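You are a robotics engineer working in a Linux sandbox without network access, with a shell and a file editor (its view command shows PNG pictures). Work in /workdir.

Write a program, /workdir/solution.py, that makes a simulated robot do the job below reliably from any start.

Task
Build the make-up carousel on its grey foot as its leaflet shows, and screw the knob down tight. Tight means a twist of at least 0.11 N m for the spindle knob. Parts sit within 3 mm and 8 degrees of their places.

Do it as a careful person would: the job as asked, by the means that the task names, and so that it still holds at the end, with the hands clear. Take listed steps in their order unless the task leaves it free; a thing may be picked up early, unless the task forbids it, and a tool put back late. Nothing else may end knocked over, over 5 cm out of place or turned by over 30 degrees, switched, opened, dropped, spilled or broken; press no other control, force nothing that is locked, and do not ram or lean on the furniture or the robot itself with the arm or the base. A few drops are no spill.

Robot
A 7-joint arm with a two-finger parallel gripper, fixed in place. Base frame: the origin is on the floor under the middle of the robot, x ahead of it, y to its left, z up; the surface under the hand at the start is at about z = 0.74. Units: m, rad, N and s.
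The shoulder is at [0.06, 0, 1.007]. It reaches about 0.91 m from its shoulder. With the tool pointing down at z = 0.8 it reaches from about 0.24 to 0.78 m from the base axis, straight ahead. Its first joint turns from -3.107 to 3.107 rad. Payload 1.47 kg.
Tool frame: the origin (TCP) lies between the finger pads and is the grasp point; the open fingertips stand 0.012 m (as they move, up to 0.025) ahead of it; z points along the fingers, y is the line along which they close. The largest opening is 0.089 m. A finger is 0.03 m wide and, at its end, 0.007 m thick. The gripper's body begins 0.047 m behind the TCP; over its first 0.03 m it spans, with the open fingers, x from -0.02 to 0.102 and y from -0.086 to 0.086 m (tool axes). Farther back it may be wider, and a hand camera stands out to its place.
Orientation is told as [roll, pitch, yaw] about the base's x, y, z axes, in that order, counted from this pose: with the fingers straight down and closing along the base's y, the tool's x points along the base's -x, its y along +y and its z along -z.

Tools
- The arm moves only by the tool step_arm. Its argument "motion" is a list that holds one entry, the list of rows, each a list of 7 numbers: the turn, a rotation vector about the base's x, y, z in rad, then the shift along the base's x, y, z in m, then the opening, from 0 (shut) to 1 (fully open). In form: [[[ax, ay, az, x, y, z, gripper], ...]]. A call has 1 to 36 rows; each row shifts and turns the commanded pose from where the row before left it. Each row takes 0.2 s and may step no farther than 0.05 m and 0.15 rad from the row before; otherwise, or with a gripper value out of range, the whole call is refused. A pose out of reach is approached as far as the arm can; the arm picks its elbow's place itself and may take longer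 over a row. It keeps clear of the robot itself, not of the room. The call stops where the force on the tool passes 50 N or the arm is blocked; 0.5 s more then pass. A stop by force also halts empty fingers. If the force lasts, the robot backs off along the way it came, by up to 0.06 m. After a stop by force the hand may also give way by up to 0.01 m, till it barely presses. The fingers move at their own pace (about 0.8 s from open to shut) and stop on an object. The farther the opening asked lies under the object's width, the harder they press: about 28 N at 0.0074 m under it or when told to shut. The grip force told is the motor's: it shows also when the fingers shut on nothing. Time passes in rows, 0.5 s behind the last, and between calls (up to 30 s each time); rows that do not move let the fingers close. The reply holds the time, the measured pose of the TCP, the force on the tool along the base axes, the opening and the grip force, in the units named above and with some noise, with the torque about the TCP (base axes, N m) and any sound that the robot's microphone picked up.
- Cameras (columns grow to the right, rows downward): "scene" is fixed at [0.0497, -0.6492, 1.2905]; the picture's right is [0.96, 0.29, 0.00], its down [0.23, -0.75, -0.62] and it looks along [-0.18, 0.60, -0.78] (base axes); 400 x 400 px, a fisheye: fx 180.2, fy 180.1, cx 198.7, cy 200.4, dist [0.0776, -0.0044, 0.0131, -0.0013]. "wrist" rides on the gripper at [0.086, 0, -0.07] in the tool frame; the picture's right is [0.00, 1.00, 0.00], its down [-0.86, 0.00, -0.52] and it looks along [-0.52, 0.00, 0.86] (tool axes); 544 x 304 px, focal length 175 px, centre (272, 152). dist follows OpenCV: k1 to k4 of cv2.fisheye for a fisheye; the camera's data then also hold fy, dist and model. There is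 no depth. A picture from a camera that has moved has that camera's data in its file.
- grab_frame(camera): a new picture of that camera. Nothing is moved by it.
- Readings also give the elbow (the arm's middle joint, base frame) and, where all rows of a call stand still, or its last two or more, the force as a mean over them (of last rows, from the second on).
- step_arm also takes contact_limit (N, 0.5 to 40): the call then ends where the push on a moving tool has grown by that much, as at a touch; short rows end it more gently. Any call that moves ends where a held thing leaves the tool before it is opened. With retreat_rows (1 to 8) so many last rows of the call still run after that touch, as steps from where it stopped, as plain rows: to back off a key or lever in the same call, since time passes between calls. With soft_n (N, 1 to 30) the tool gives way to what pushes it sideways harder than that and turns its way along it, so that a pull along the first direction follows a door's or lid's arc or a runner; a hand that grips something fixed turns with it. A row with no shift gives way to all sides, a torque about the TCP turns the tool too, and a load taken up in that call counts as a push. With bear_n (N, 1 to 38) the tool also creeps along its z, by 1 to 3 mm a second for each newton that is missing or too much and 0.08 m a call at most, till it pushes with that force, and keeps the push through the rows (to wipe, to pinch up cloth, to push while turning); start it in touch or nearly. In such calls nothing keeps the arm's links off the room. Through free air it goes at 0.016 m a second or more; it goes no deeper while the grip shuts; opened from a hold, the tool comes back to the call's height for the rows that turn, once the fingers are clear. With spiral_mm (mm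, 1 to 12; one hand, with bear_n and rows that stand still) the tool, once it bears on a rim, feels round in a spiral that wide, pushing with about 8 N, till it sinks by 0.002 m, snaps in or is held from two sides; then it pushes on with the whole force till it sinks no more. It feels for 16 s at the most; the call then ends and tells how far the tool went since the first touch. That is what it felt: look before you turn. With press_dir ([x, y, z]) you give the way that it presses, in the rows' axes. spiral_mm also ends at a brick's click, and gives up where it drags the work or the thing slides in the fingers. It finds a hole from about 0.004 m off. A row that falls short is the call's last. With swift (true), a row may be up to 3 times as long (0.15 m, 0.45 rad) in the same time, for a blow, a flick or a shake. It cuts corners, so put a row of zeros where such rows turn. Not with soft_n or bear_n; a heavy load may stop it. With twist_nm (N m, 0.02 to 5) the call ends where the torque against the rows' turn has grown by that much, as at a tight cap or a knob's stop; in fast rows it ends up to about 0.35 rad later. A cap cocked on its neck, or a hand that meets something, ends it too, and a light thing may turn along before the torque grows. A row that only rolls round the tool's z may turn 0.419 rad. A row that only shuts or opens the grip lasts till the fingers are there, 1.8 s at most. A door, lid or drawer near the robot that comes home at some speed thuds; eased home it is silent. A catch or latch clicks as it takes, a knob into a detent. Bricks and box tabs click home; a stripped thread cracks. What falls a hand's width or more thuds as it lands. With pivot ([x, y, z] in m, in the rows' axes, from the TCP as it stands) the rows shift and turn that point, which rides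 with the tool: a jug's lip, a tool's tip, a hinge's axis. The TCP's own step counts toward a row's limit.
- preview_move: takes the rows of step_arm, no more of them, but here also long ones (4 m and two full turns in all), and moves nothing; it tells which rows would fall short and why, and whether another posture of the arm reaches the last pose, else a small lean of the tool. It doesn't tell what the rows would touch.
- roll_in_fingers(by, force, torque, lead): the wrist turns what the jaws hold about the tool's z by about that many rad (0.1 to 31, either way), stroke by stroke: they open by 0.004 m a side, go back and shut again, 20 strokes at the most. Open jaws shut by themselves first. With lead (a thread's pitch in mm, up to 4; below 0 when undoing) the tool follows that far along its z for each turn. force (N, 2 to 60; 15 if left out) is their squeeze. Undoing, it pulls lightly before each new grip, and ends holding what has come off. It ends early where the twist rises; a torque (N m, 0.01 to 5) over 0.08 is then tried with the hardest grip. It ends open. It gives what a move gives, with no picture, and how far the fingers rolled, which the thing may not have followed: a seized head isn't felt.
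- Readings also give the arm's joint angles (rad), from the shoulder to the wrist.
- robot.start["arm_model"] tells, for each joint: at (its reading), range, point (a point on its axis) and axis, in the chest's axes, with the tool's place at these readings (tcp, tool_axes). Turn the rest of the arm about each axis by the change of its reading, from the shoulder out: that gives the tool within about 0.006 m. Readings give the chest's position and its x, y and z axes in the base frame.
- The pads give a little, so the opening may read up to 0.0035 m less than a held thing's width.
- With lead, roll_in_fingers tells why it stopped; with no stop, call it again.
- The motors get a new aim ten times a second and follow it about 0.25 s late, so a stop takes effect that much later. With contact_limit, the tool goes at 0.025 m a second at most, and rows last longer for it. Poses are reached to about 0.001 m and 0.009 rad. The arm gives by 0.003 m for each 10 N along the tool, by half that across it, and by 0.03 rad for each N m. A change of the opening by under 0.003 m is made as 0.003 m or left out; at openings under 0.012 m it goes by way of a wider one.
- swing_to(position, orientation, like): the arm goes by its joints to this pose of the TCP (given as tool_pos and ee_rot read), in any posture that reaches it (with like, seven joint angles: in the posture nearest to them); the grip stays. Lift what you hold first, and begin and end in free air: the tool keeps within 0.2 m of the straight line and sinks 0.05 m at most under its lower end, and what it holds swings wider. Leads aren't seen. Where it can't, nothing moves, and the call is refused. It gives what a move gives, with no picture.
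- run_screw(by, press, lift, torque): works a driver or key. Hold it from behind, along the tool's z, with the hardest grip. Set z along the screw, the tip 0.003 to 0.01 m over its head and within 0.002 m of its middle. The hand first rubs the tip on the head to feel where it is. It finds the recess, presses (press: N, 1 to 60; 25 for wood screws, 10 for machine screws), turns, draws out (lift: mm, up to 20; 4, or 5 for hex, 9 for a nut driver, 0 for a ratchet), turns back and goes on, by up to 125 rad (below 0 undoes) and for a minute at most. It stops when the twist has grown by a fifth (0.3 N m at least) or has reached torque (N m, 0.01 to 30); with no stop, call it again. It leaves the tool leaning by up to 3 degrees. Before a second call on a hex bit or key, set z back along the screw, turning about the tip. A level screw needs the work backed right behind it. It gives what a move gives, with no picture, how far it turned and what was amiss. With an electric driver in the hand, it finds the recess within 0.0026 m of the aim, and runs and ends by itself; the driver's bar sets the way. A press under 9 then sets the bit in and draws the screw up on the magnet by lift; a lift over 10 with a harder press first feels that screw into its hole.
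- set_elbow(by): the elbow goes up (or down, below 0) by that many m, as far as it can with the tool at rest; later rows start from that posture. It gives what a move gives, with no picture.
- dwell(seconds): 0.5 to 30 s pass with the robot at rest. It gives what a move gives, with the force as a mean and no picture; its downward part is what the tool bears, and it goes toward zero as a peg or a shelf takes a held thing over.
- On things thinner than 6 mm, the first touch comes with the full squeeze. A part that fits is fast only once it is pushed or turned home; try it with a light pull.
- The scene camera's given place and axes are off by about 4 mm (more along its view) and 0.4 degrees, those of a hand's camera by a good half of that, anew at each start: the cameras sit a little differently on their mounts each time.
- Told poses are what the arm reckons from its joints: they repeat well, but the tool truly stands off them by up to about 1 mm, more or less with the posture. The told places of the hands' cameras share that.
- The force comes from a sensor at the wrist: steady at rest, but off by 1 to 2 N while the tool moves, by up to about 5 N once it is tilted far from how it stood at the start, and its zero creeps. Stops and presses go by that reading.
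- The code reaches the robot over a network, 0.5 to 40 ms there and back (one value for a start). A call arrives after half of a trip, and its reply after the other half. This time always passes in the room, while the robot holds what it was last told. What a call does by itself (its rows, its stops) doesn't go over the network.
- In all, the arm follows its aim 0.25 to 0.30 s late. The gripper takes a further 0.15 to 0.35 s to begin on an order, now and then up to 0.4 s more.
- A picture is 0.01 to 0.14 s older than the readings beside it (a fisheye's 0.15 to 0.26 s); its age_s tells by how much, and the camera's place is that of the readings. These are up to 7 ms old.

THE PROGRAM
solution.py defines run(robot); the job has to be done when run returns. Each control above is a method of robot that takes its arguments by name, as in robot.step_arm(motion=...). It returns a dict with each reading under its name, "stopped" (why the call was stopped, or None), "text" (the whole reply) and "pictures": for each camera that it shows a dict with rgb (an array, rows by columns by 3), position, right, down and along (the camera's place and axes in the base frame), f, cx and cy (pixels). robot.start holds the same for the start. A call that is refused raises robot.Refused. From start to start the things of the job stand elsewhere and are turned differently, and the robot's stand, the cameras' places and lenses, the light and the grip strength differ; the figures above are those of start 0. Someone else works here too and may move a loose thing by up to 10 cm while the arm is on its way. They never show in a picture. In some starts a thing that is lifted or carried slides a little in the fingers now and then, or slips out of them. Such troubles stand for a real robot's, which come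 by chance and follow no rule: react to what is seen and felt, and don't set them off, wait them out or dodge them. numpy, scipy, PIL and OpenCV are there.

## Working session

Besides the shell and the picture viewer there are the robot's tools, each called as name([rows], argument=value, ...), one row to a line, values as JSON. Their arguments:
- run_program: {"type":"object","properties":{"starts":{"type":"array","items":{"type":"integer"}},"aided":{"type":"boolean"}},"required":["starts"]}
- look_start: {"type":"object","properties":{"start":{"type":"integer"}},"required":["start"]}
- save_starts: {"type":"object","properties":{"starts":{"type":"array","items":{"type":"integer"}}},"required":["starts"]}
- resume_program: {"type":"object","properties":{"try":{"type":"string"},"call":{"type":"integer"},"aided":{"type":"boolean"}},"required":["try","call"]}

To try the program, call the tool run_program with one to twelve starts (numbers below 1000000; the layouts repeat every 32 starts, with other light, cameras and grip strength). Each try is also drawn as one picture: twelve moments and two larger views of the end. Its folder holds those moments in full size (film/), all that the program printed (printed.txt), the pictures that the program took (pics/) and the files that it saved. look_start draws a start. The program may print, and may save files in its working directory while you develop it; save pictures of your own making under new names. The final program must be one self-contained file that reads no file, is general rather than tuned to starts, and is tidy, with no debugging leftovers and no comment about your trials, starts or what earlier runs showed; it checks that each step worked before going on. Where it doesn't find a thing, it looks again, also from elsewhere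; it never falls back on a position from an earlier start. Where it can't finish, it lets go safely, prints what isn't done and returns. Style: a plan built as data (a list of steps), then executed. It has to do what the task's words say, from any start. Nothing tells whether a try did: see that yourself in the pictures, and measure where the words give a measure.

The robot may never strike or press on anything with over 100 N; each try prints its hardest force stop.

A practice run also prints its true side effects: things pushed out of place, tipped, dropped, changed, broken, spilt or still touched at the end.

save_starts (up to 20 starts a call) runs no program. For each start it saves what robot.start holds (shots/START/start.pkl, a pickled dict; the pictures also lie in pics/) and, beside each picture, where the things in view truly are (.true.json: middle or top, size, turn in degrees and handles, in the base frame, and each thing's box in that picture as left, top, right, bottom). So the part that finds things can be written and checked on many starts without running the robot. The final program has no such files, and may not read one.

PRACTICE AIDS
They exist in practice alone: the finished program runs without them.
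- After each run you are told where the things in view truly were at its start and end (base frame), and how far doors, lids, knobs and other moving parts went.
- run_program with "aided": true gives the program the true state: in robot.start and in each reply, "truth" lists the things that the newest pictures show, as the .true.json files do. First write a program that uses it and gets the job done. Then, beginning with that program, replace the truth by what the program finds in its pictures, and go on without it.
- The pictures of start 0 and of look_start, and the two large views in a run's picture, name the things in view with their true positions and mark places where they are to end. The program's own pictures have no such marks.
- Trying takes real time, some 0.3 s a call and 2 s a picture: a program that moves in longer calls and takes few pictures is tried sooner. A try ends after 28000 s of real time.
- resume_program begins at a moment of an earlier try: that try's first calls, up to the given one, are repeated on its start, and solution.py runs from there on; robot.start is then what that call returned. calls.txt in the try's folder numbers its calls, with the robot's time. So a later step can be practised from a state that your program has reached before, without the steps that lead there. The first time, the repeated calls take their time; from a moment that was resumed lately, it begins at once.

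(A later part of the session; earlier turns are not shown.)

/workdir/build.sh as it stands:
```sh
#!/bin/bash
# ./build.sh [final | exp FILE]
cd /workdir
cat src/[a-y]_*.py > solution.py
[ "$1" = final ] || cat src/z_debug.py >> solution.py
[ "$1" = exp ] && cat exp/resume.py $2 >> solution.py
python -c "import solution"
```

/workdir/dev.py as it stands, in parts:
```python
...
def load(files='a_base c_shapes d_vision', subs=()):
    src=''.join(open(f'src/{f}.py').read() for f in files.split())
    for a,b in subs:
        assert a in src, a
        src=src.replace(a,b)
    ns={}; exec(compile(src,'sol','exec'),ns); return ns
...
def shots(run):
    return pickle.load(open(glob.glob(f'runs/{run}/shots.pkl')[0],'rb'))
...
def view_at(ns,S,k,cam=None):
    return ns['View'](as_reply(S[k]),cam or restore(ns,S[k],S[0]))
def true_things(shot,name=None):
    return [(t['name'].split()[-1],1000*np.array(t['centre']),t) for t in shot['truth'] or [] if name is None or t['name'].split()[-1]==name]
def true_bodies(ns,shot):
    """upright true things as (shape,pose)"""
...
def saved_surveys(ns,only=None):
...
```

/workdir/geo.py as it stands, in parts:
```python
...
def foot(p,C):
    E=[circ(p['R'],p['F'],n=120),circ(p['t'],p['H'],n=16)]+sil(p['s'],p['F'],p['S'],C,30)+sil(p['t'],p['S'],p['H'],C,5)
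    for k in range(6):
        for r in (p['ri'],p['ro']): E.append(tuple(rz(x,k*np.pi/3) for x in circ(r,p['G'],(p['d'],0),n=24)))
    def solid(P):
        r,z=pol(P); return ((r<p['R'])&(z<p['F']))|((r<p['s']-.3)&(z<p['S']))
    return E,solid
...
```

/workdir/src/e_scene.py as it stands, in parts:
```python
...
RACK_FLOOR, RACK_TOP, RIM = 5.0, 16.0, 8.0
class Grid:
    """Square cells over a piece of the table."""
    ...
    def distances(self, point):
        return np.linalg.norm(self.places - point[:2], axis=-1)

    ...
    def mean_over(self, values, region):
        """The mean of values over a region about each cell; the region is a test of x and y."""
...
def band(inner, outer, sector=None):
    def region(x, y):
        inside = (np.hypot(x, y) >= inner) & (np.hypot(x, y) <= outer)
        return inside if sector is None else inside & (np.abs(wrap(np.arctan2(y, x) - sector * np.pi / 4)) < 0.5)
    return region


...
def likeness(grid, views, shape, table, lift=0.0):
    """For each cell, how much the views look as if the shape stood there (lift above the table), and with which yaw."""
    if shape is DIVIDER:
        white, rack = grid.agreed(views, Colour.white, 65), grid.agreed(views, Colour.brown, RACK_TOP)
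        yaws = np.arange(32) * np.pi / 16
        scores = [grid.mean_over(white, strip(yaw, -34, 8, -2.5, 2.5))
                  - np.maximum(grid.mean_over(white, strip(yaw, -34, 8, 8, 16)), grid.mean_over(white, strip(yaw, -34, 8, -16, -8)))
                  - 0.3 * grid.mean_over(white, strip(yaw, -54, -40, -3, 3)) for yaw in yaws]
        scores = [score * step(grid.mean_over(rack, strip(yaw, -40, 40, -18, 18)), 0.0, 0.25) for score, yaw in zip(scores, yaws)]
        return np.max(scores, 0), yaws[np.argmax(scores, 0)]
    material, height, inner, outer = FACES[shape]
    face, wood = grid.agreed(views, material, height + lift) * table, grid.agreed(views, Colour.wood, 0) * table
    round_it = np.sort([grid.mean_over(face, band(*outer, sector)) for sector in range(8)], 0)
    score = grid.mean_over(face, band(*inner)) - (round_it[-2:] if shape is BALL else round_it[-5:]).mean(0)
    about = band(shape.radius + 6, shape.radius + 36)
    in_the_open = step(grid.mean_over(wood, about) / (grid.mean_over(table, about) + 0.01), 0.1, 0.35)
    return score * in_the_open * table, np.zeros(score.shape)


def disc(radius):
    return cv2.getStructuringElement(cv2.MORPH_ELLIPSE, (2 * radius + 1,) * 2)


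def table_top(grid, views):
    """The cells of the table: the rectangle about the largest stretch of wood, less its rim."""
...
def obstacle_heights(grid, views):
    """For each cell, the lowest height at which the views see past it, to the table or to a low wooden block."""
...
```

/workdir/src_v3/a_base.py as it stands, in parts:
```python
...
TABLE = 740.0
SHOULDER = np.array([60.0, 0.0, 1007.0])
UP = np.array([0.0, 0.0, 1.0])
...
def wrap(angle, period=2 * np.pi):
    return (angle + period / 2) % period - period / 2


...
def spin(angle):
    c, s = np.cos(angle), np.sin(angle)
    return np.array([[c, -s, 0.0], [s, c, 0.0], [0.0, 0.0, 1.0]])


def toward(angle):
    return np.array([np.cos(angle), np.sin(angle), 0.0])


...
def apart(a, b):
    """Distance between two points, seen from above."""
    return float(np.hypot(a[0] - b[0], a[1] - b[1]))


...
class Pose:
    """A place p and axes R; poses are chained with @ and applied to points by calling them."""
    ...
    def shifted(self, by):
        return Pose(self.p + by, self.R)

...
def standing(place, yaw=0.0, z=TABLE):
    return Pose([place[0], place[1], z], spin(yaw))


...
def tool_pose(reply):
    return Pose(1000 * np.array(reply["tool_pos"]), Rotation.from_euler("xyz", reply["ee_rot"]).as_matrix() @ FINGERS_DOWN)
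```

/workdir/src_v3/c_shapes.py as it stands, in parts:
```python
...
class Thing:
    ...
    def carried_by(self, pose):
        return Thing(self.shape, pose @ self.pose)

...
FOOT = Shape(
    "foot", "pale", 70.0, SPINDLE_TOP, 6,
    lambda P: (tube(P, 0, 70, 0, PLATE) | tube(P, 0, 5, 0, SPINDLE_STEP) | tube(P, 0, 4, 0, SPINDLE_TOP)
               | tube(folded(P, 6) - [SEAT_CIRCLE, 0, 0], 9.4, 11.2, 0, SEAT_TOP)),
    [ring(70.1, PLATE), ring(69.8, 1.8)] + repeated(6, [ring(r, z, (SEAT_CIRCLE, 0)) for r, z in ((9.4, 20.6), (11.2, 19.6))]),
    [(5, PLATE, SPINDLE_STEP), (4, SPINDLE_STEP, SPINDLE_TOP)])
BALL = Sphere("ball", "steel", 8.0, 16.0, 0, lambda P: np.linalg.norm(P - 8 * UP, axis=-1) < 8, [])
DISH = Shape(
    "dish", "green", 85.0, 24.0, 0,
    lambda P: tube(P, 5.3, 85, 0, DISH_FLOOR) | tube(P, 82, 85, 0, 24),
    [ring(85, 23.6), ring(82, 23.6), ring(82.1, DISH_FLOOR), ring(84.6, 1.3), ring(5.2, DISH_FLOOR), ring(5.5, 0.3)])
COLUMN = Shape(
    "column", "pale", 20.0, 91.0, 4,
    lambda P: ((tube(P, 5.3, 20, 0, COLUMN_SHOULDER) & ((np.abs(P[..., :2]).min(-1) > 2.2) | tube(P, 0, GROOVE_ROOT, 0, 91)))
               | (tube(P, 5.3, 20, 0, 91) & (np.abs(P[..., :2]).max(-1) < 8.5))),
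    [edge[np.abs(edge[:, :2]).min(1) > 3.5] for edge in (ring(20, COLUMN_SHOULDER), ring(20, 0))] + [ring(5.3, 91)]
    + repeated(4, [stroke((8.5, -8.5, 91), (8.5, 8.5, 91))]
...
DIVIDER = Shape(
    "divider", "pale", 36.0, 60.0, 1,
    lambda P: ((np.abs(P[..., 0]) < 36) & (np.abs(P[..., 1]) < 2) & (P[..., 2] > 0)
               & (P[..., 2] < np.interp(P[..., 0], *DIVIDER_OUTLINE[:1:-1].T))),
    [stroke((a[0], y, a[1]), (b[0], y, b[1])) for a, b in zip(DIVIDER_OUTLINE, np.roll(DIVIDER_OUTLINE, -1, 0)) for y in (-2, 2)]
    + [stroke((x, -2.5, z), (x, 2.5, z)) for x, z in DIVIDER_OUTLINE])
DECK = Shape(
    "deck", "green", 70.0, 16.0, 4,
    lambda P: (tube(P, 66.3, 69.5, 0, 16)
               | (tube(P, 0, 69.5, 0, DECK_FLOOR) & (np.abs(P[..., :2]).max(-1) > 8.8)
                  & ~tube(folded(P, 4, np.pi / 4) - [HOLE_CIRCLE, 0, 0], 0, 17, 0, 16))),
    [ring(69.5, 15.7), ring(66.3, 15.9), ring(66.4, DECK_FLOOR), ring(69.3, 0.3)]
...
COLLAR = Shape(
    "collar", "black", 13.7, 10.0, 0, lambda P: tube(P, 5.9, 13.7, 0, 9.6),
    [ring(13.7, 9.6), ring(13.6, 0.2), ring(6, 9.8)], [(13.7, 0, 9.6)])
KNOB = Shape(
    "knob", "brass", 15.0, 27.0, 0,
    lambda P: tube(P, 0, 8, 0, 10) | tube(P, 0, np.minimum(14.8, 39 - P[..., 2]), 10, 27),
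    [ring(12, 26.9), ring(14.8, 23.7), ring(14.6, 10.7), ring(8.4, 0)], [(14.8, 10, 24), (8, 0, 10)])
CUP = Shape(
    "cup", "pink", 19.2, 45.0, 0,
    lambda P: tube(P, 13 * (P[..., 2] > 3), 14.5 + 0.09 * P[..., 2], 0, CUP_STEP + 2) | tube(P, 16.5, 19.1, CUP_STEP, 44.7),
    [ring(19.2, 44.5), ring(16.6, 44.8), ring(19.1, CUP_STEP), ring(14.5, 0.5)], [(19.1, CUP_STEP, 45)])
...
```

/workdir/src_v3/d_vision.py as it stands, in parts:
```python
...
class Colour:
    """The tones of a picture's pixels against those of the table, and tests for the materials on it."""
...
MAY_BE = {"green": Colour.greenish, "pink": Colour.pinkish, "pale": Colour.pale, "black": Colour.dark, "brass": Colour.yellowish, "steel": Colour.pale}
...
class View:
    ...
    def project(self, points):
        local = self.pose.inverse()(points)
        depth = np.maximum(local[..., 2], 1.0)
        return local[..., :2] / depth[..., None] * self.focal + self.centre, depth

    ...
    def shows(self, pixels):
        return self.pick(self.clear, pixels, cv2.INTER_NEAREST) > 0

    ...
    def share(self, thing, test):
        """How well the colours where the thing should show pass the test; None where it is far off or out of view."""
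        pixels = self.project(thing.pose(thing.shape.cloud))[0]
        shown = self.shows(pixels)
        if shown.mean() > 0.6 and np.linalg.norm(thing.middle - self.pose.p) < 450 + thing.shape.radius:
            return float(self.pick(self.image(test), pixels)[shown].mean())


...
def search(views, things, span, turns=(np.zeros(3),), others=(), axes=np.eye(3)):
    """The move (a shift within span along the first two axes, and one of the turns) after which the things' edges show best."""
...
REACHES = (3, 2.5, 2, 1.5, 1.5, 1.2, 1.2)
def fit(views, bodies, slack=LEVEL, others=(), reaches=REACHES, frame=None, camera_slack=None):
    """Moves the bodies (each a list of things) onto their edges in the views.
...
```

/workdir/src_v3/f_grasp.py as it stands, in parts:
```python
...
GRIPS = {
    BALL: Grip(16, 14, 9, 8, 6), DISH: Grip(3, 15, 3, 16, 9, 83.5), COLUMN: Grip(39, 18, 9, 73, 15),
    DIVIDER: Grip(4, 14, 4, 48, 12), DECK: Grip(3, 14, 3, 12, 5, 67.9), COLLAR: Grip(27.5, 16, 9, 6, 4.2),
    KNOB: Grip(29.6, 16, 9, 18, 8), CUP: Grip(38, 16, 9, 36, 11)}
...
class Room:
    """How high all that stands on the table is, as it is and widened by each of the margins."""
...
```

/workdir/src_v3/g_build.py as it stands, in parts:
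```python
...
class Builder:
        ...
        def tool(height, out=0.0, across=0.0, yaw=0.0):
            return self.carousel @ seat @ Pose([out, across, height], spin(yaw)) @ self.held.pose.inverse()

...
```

View /workdir/v/a.png

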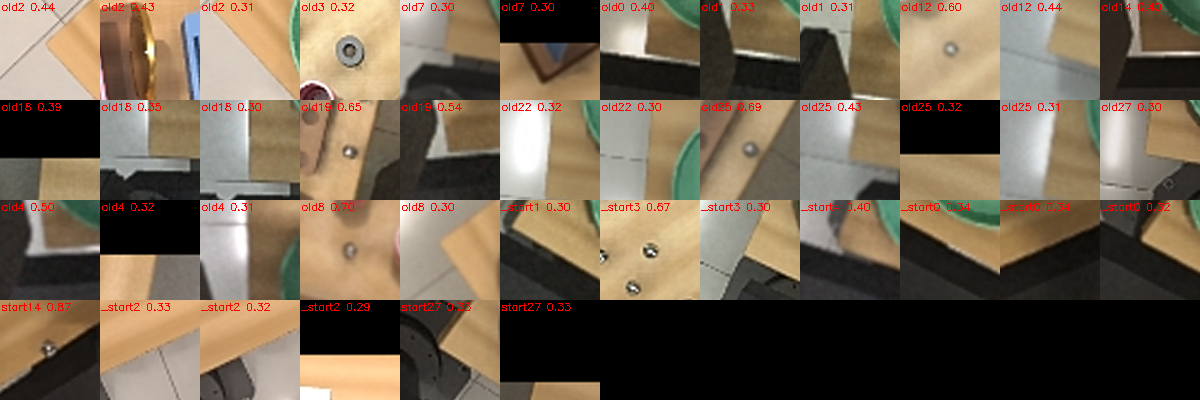

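```bash
cd /workdir; python - <<'E'
s=open('src/e_scene.py').read()
s=s.replace("return score * in_the_open * table, np.zeros","return score * in_the_open * grid.mean_over(table, band(0, 9)) ** 2, np.zeros")
open('src/e_scene.py','w').write(s)
E
python t15.py
```

```text
old2 6 0.83(1) 0.77(1) 0.72(2) 0.50(0) 0.49(1) 0.43X 0.37(2) 0.25X 0.21X
old3 6 0.72(1) 0.70(2) 0.68(2) 0.66(3) 0.64(2) 0.60(3) 0.32X 0.15X 0.14X
old7 6 0.73(2) 0.64(3) 0.63(2) 0.62(3) 0.62(2) 0.58(1) 0.30X 0.18X 0.16X
old0 6 0.82(2) 0.81(2) 0.72(3) 0.68(2) 0.67(1) 0.60(1) 0.17X 0.16X 0.15X
old1 6 0.79(3) 0.66(3) 0.66(4) 0.62(2) 0.56(4) 0.49(3) 0.18X 0.17X 0.16X
old12 5 0.68(2) 0.63(1) 0.62(1) 0.60X 0.57(0) 0.50(2) 0.20X 0.17X 0.16X
old14 6 0.78(2) 0.75(2) 0.71(2) 0.69(1) 0.65(2) 0.65(1) 0.24X 0.18X 0.17X
old18 6 0.80(3) 0.76(4) 0.71(4) 0.71(2) 0.65(2) 0.64(2) 0.24X 0.19X 0.18X
old19 5 0.68(2) 0.65(1) 0.65X 0.58(2) 0.47(1) 0.42(1) 0.24X 0.20X 0.18X
old22 6 0.85(1) 0.82(1) 0.77(2) 0.71(2) 0.68(2) 0.62(2) 0.20X 0.19X 0.16X
old25 5 0.68(2) 0.66(3) 0.65(3) 0.65(1) 0.65X 0.58(2) 0.24X 0.22X 0.19X
old27 6 0.85(2) 0.75(2) 0.66(1) 0.64(1) 0.64(0) 0.58(2) 0.15X 0.15X 0.14X
old31 6 0.68(2) 0.66(3) 0.64(3) 0.62(3) 0.62(4) 0.56(3) 0.18X 0.13X 0.11X
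old4 6 0.86(2) 0.78(0) 0.72(2) 0.69(0) 0.64(3) 0.55(2) 0.32X 0.20X 0.19X
old8 5 0.88(2) 0.79(1) 0.70X 0.68(4) 0.64(2) 0.63(2) 0.23X 0.19X 0.15X
021_start1 6 0.74(3) 0.70(4) 0.64(3) 0.63(2) 0.62(3) 0.55(4) 0.19X 0.18X 0.16X
021_start2 6 0.75(1) 0.74(1) 0.66(2) 0.60(1) 0.54(0) 0.38(2) 0.25X 0.25X 0.18X
021_start3 5 0.79(1) 0.70(2) 0.67X 0.65(2) 0.63(2) 0.59(3) 0.27X 0.25X 0.18X
021_start4 6 0.85(2) 0.77(2) 0.77(0) 0.75(0) 0.68(2) 0.67(3) 0.22X 0.14X 0.14X
024_start1 6 0.79(3) 0.75(3) 0.67(4) 0.58(4) 0.57(3) 0.42(2) 0.17X 0.16X 0.16X
028_start0 6 0.91(2) 0.89(2) 0.76(3) 0.72(2) 0.65(1) 0.63(3) 0.21X 0.21X 0.19X
028_start14 5 0.76(2) 0.74X 0.72(1) 0.72(2) 0.72(2) 0.71(2) 0.17X 0.15X 0.14X
028_start2 6 0.80(1) 0.79(1) 0.69(2) 0.58(1) 0.49(0) 0.46(2) 0.29X 0.21X 0.21X
028_start27 6 0.89(2) 0.83(1) 0.72(1) 0.67(0) 0.66(1) 0.58(2) 0.20X 0.16X 0.16X
```

```bash
cd /workdir; cat > src/f2_scene.py <<'E'


# ---------------------------------------------------------------- what is known of the table

KIT = {DISH: 1, DECK: 1, CUP: 4, COLUMN: 1, DIVIDER: 4, COLLAR: 1, KNOB: 1, BALL: 6}
LIKELY = {FOOT: 0.6, DISH: 0.62, DECK: 0.35, CUP: 0.45, COLUMN: 0.42, DIVIDER: 0.3, COLLAR: 0.3, KNOB: 0.3, BALL: 0.25}


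def yaw_turns(yaws):
    return [yaw * UP for yaw in yaws]


def nearest(views, point, count):
    shown = [view for view in views if view.shows(view.project(point[None])[0]).all()] or views
    return sorted(shown, key=lambda view: apart(view.pose.p, point))[:count]


class Scene:
    def __init__(self):
        self.carousel = None  # the pose of the foot; once the column is on, it turns with the column
        self.built = [Thing(FOOT, Pose())]  # in the carousel's axes
        self.loose, self.mistakes = [], []
        self.grid = self.table = self.ground = None

    def has(self, shape):
        return sum(thing.shape is shape for thing in self.built)

    def placed(self):
        """The parts of the carousel that may show."""
        return [thing.carried_by(self.carousel) for thing in self.built if thing.shape is not BALL or not self.has(DISH)]

    def things(self):
        return self.loose + self.placed()

    def missing(self, shape):
        return KIT[shape] - sum(thing.shape is shape for thing in self.loose + self.built)

    def neighbours(self, thing):
        """What may hide edges of a thing or show beside them."""
        return [other for other in self.things() if other is not thing and apart(other.pose.p, thing.pose.p) < 130]

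    def room(self, but=None, more=()):
        return Room(self.grid, self.ground, [thing for thing in self.things() if thing is not but] + list(more))

    def on_table(self, grid):
        return self.table[self.grid.cells(grid.places)]

    def update(self, views):
        """Takes the table, the carousel, the loose parts and all else that is in the way from views of the whole table."""
        coarse, self.grid = Grid(self.carousel.p, 720, 4.0), Grid(self.carousel.p, 720, 2.0)
        cells = coarse.cells(self.grid.places)
        self.table = table_top(coarse, views)[cells]
        heights = obstacle_heights(coarse, views)[cells] * self.table
        self.loose = []
        self.find_parts(views, cv2.erode(heights, disc(6)) < 200)
        for thing in self.things():
            spread = self.grid.distances(thing.pose.p) < thing.shape.radius + 10
            heights[spread] = np.minimum(heights[spread], RACK_TOP if thing.shape is DIVIDER else 0)
        self.ground = cv2.morphologyEx(cv2.morphologyEx(heights, cv2.MORPH_CLOSE, disc(4)), cv2.MORPH_OPEN, disc(2))

    def find_parts(self, views, allowed):
        grid = Grid(self.carousel.p, 720, 2.5)
        allowed = allowed[self.grid.cells(grid.places)] * (grid.distances(SHOULDER) < 930)
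        for shape in filter(self.missing, KIT):
            score, yaws = likeness(grid, views, shape, self.on_table(grid))
            for _ in range(self.missing(shape)):
                pose = self.best_place(grid, score * allowed, yaws, shape)
                if pose is None:
                    break
                self.loose.append(Thing(shape, pose))
                if shape is not BALL:
                    yaws_to_try = {DIVIDER: (0, -0.1, 0.1, np.pi, np.pi - 0.1, np.pi + 0.1), DECK: np.arange(15) * np.pi / 30, COLUMN: np.arange(15) * np.pi / 30}
                    self.loose[-1].pose, self.loose[-1].support = self.fitted(self.loose[-1], nearest(views, pose.p, 4), 9, yaws_to_try.get(shape, (0,)))

    def best_place(self, grid, score, yaws, shape):
        """The likeliest pose for the shape that no other thing takes up, or None."""
        score = score.copy()
        for thing in self.things():
            sizes = [14 if kind is DIVIDER else kind.radius - 2 for kind in (shape, thing.shape)]
            score[grid.distances(thing.pose.p) < sum(sizes)] = 0
        for thing in self.mistakes:
            score[grid.distances(thing.pose.p) < 12] *= 0.6 if thing.shape is shape else 1
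        best = np.unravel_index(score.argmax(), score.shape)
        self.score = score[best]
        if score[best] > LIKELY[shape]:
            return standing(grid.places[best], yaws[best], TABLE + (RACK_FLOOR if shape is DIVIDER else 0))

    def fitted(self, thing, views, span, yaws=(0,)):
        """The thing's pose by its edges, and the share of them that the views confirm."""
        others = self.neighbours(thing)
        thing = thing.carried_by(search(views, [thing], span, yaw_turns(yaws), others))
        (move,), (support,) = fit(views, [[thing]], others=others, reaches=REACHES[2:])
        return move @ thing.pose, support
E
mv src/f_grasp.py src/f1_grasp.py; sed -i 's/src\/\[a-y\]_\*.py/src\/[a-y]*.py/' build.sh
cat > t17.py <<'E'
import dev,numpy as np,cv2,sys,time
ns=dev.load('a_base b_arm c_shapes d_vision e_scene f1_grasp f2_scene'); globals().update({k:v for k,v in ns.items() if not k.startswith('__')})
np.set_printoptions(suppress=True,precision=2,linewidth=200)
for name,V,T in dev.saved_surveys(ns,sys.argv[1:]):
    t0=time.time(); s=Scene(); foot=T['foot'][-1]; s.carousel=standing(foot,foot[3]); s.update(V); out=[]
    for t in s.loose:
        L=T.get(t.shape.name,[np.zeros(4)]); x=min(L,key=lambda x:apart(x,t.pose.p)); d=apart(x,t.pose.p)
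        y=np.degrees(wrap(t.pose.yaw-x[3],2*np.pi/t.shape.order)) if t.shape.order else 0
        if d>4.5 or abs(y)>4 or getattr(t,'support',1)<.25: out.append(f'{t.shape.name} d{d:.0f} y{y:.0f} s{getattr(t,"support",0):.2f}')
    print(name,'%.0fs'%(time.time()-t0),{k.name:s.missing(k) for k in KIT if s.missing(k)},'; '.join(out),flush=True)
E
python t17.py
```

```text
old2 10s {} ball d468 y0 s0.00
old3 10s {'dish': 1} collar d511 y0 s0.55; knob d384 y0 s0.69
old7 9s {'dish': 1} divider d2 y2 s0.21; divider d3 y2 s0.24
old0 9s {'dish': 1} 
old1 9s {'dish': 1} knob d409 y0 s0.52
old12 9s {} divider d2 y-0 s0.22; divider d4 y-2 s0.19; divider d2 y-0 s0.22; ball d120 y0 s0.00
old14 10s {'dish': 1} 
old18 10s {} 
old19 10s {'dish': 1} divider d20 y180 s0.27; ball d57 y0 s0.00
old22 10s {} 
old25 10s {} divider d3 y-1 s0.19; divider d2 y-3 s0.20; ball d127 y0 s0.00
old27 9s {} knob d563 y0 s0.54
old31 10s {} knob d388 y0 s0.70
old4 9s {'dish': 1} divider d1 y-0 s0.22
old8 9s {} divider d1 y1 s0.25; knob d513 y0 s0.35; ball d120 y0 s0.00
021_start1 11s {} 
021_start2 11s {} 
021_start3 11s {} collar d511 y0 s0.53; knob d384 y0 s0.64; ball d43 y0 s0.00
021_start4 11s {} divider d1 y1 s0.25; knob d459 y0 s0.41
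024_start1 11s {} knob d411 y0 s0.63
028_start0 11s {} divider d3 y-4 s0.25
028_start14 10s {} ball d275 y0 s0.00
028_start2 10s {} 
028_start27 11s {} knob d563 y0 s0.53
```

```bash
cd /workdir; cat > t18.py <<'E'
import dev,numpy as np,cv2,sys,glob,pickle
ns=dev.load('a_base b_arm c_shapes d_vision e_scene f1_grasp f2_scene'); globals().update({k:v for k,v in ns.items() if not k.startswith('__')})
np.set_printoptions(suppress=True,precision=2,linewidth=200)
rng=np.random.default_rng(0); R={}
def add(V,B):
    for v in V:
        for s,p in B:
            if p.p[2]>750: continue
            t=Thing(s,p); w=v.share(t,Colour.wood)
            if w is not None: R.setdefault(s.name,[[],[]])[0].append((w,v.share(t,MAY_BE[s.material])))
            if s is DIVIDER: continue
            for _ in range(3):
                q=p.shifted(rng.uniform(30,100)*toward(rng.uniform(0,7)))
                if all(apart(q.p,b.p)>s.radius+a.radius+4 for a,b in B):
                    t=Thing(s,q); w=v.share(t,Colour.wood)
                    if w is not None: R.setdefault(s.name,[[],[]])[1].append((w,v.share(t,MAY_BE[s.material])))
SH={k.name:k for k in [*KIT,FOOT]}
for name,V,T in dev.saved_surveys(ns):
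    B=[(SH[n],standing(x,x[3],745 if n=='divider' else 740)) for n,L in T.items() if n in SH and len(L)<=KIT.get(SH[n],1) for x in L]
    add(V,B)
for f in ['020_start2','020_start3','020_start4','020_start5','021_start1','024_start1','028_start0','028_start14','028_start2','028_start27']:
    S=dev.shots(f)['shots']
    for k,x in enumerate(S):
        if 'take' in x['tag'] and x['state'] and not x['state']['held']: add([dev.view_at(ns,S,k)],dev.true_bodies(ns,x))
for n,(a,b) in R.items():
    a,b=np.array(a),np.array(b or [(0,0)])
    print(n,len(a),'wood true',np.percentile(a[:,0],[50,90,99,100]),'gone',np.percentile(b[:,0],[10,25,50]),'| mat true',np.percentile(a[:,1],[0,1,10,50]),'gone',np.percentile(b[:,1],[50,75,90]))
E
python t18.py
```

```text
Traceback (most recent call last):
  File "/workdir/t18.py", line 24, in <module>
    if 'take' in x['tag'] and x['state'] and not x['state']['held']: add([dev.view_at(ns,S,k)],dev.true_bodies(ns,x))
                 ~^^^^^^^
KeyError: 'tag'
```

```bash
cd /workdir; sed -i "s/'020_start2','020_start3','020_start4','020_start5','021_start1'/'021_start2','021_start3','021_start4','021_start1'/" t18.py; python t18.py
```

```text
foot 218 wood true [0.06 0.09 0.11 0.11] gone [0. 0. 0.] | mat true [0.05 0.08 0.24 0.96] gone [0. 0. 0.]
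cup 492 wood true [0.   0.02 0.06 0.09] gone [0.54 0.8  0.99] | mat true [0.32 0.47 0.77 0.95] gone [0.   0.   0.04]
ball 454 wood true [0.73 0.83 0.9  0.92] gone [0.62 1.   1.  ] | mat true [0.2  0.28 0.37 0.49] gone [0.   0.15 0.43]
column 105 wood true [0.34 0.59 0.81 0.85] gone [0.42 0.72 0.95] | mat true [0.47 0.49 0.7  0.87] gone [0.07 0.19 0.31]
divider 539 wood true [0.3  0.61 0.85 0.87] gone [0. 0. 0.] | mat true [0.38 0.58 0.84 0.96] gone [0. 0. 0.]
collar 61 wood true [0.26 0.45 0.53 0.53] gone [0.28 1.   1.  ] | mat true [0.11 0.13 0.3  0.74] gone [0.   0.   0.06]
deck 123 wood true [0.   0.01 0.03 0.03] gone [0. 0. 0.] | mat true [0.42 0.53 0.74 0.96] gone [0. 0. 0.]
knob 62 wood true [0.35 0.67 0.81 0.83] gone [0.59 0.89 1.  ] | mat true [0.13 0.16 0.37 0.86] gone [0.   0.   0.01]
dish 98 wood true [0.   0.   0.01 0.01] gone [0. 0. 0.] | mat true [0.72 0.72 0.85 0.98] gone [0. 0. 0.]
```

```bash
cd /workdir; cat > t19.py <<'E'
import dev,numpy as np,cv2,sys,glob,pickle
ns=dev.load('a_base b_arm c_shapes d_vision e_scene f1_grasp f2_scene'); globals().update({k:v for k,v in ns.items() if not k.startswith('__')})
np.set_printoptions(suppress=True,precision=2,linewidth=200)
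rng=np.random.default_rng(0); R={}
for f in ['021_start2','021_start3','021_start4','021_start1','024_start1','028_start0','028_start14','028_start2','028_start27']:
    S=dev.shots(f)['shots']; prev=None
    for k,x in enumerate(S):
        if 'take' in x['tag'] and x['state'] and not x['state']['held']:
            v=dev.view_at(ns,S,k); B=[Thing(s,p) for s,p in dev.true_bodies(ns,x)]
            sc=Scene(); sc.carousel=Pose(); sc.built=[]; sc.loose=B
            C=[t for t in B if t.pose.p[2]<758 and t.shape is not FOOT and abs(GRIPS[t.shape].width+GRIPS[t.shape].play-v.opening)<2]
            high=v.tool.p[2]>860 and not (prev and prev[0]==k-1 and prev[1]); prev=(k,high)
            nxt=[y for y in S[k:k+6] if y['state']['held']]
            if not nxt: continue
            g=tool_pose(nxt[0]['reply'])@Pose(*nxt[0]['state']['held'][1]); C=[t for t in C if t.shape.name==nxt[0]['state']['held'][0] and apart(t.pose.p,g.p)<9]
            if not C: continue
            t=C[0]; true=t.pose
            for rep in range(2):
                t.pose=Pose(true.p+rng.uniform(0,8 if high else 3)*toward(rng.uniform(0,7)),spin(rng.uniform(-.1,.1)*(1 if high else .3))@true.R)
                if t.shape is BALL:
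                    grid=Grid(t.pose.p,60,1.0); score=likeness(grid,[v],BALL,np.ones((grid.count,)*2,np.float32))[0]*(grid.distances(t.pose.p)<12)
                    p,s=standing(grid.places[np.unravel_index(score.argmax(),score.shape)]),score.max()
                    p2,s2=sc.fitted(t,[v],10 if high else 4); R.setdefault(('balledge',high),[]).append((apart(p2.p,true.p),0,s2))
                else: p,s=sc.fitted(t,[v],10 if high else 4,(0,-.1,.1) if high and t.shape.order else (0,))
                y=abs(np.degrees(wrap(p.yaw-true.yaw,2*np.pi/t.shape.order))) if t.shape.order else 0
                R.setdefault((t.shape.name,high),[]).append((apart(p.p,true.p),y,s))
                if apart(p.p,true.p)>3.5 or y>3: print(f,k,t.shape.name,high,p.p-true.p,y,s)
            t.pose=true
for n,a in sorted(R.items()):
    a=np.array(a); print(n,len(a),'d',np.percentile(a[:,0],[50,90,100]),'yaw',np.percentile(a[:,1],[50,100]),'sup',np.percentile(a[:,2],[0,10,50]))
E
python t19.py
```

```text
021_start2 17 knob False [-3.31  3.04 -0.  ] 0 0.3192971547444661
021_start2 17 knob False [-4.75 -0.45 -0.  ] 0 0.1637679934501648
021_start4 46 dish True [ 2.13 -3.18  0.  ] 0 0.32660981547625767
021_start4 46 dish True [ 2.36 -2.76  0.  ] 0 0.31948629185773325
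021_start4 47 dish False [ 3.23 -3.27  0.  ] 0 0.2157366896328861
021_start4 47 dish False [ 3.26 -3.47  0.  ] 0 0.2201647596294377
021_start4 58 divider True [-4.4  -6.13  0.  ] 1.6595175802559659 0.256176273997237
021_start4 64 divider True [-2.92 -5.53 -0.  ] 2.3081766086329516 0.27183774622475226
021_start4 76 divider True [ 2.7  -4.89 -0.  ] 3.9729710117033976 0.20186970450661398
021_start4 76 divider True [ 2.86 -4.96 -0.  ] 4.031440145177638 0.2063685330477628
021_start4 85 deck False [-0.74 -5.07  0.  ] 0.9957035130192797 0.30552200904259313
021_start1 76 divider True [ 4.34 -4.92 -0.  ] 2.6198648842323036 0.2990766005082564
021_start1 76 divider True [ 3.39 -4.6  -0.  ] 2.963430417083228 0.28390654031332435
024_start1 40 ball True [ 3.21 -1.41  0.  ] 0 0.29585144
024_start1 75 divider True [-2.75 -3.5  -0.  ] 1.7132959195920665 0.33033205823200507
('ball', np.False_) 48 d [0.85 1.33 2.06] yaw [0. 0.] sup [0.18 0.93 1.18]
('ball', True) 46 d [0.83 1.53 3.5 ] yaw [0. 0.] sup [0.3  0.62 0.83]
('balledge', np.False_) 48 d [0.9  1.56 2.04] yaw [0. 0.] sup [0.18 0.2  0.29]
('balledge', True) 46 d [0.82 2.97 4.95] yaw [0. 0.] sup [0.19 0.26 0.38]
('collar', np.False_) 6 d [2.95 3.21 3.39] yaw [0. 0.] sup [0.31 0.33 0.42]
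('collar', True) 6 d [2.01 2.18 2.19] yaw [0. 0.] sup [0.42 0.42 0.49]
('column', False) 10 d [1.18 1.8  1.9 ] yaw [0.26 1.26] sup [0.44 0.44 0.49]
('column', True) 10 d [0.98 1.05 1.06] yaw [0.32 0.88] sup [0.49 0.49 0.53]
('cup', np.False_) 6 d [0.57 1.73 1.74] yaw [0. 0.] sup [0.55 0.56 0.65]
('cup', True) 6 d [0.57 1.25 1.26] yaw [0. 0.] sup [0.72 0.72 0.73]
('deck', np.False_) 6 d [1.95 4.28 5.13] yaw [0.71 1.01] sup [0.24 0.27 0.38]
('deck', True) 6 d [1.94 2.72 3.04] yaw [0.53 1.11] sup [0.47 0.49 0.68]
('dish', np.False_) 10 d [1.5  4.61 4.76] yaw [0. 0.] sup [0.22 0.22 0.66]
('dish', True) 10 d [1.36 3.65 3.83] yaw [0. 0.] sup [0.32 0.33 0.67]
('divider', np.False_) 26 d [1.48 2.83 3.37] yaw [0.16 1.25] sup [0.22 0.25 0.43]
('divider', True) 26 d [1.63 5.99 7.55] yaw [0.28 4.03] sup [0.2  0.26 0.36]
('knob', np.False_) 6 d [0.68 4.63 4.77] yaw [0. 0.] sup [0.16 0.24 0.34]
('knob', True) 4 d [0.82 1.01 1.01] yaw [0. 0.] sup [0.54 0.55 0.58]
```

```bash
cd /workdir; cat > t20.py <<'E'
import dev,numpy as np,glob,pickle
for f in sorted(glob.glob('runs/02*/shots.pkl')+glob.glob('runs/0[3-9]*/shots.pkl')+glob.glob('runs/1*/shots.pkl')):
    import sys
    if len(sys.argv)>1 and f[5:8]<sys.argv[1]: continue
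    D=pickle.load(open(f,'rb')); S=D['shots'] if isinstance(D,dict) else D
    seen={}
    for k,x in enumerate(S):
        for n,c,t in dev.true_things(x):
            if c[2]>900 and n!='leaflet': continue
            L=seen.setdefault(t['name'],[])
            for e in L:
                if np.linalg.norm(e[0]-c)<6: e[2]=k; e[3]+=1; break
            else: L.append([c,k,k,1,t['yaw']])
    out=[]
    for n,L in seen.items():
        low=[e for e in L if abs(e[0][2]-L[0][0][2])<3]
        for a in low:
            for b in low:
                if a[2]<b[1] and np.linalg.norm(a[0]-b[0])<110 and b[1]>14 or (a[2]<b[1] and len(low)==2 and np.linalg.norm(a[0]-b[0])<110): out.append(f'{n} {np.linalg.norm(a[0]-b[0]):.0f}mm dyaw {b[4]-a[4]:.0f} shots {a[2]}..{b[1]} t={S[a[2]]["reply"]["clock"]:.0f}..{S[b[1]]["reply"]["clock"]:.0f}')
    print(f[5:-10],len(S),out)
E
python t20.py
```

```text
020_start1 76 []
020_start2 78 ['brush cup 52mm dyaw 0 shots 34..35 t=184..186']
020_start3 2 []
020_start4 81 ['brush cup 72mm dyaw 0 shots 16..17 t=70..71']
020_start5 89 []
020_start6 110 []
021_start1 113 []
021_start2 61 ['spindle knob 84mm dyaw 4 shots 16..17 t=79..80']
021_start3 63 []
021_start4 115 []
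024_start1 132 ['carousel foot 47mm dyaw -357 shots 126..131 t=1036..1082']
025_start1 16 []
026_start1 30 []
027_start1 29 []
028_start0 149 ['carousel foot 84mm dyaw 3 shots 12..13 t=43..49']
028_start14 85 []
028_start2 64 []
028_start27 118 []
```

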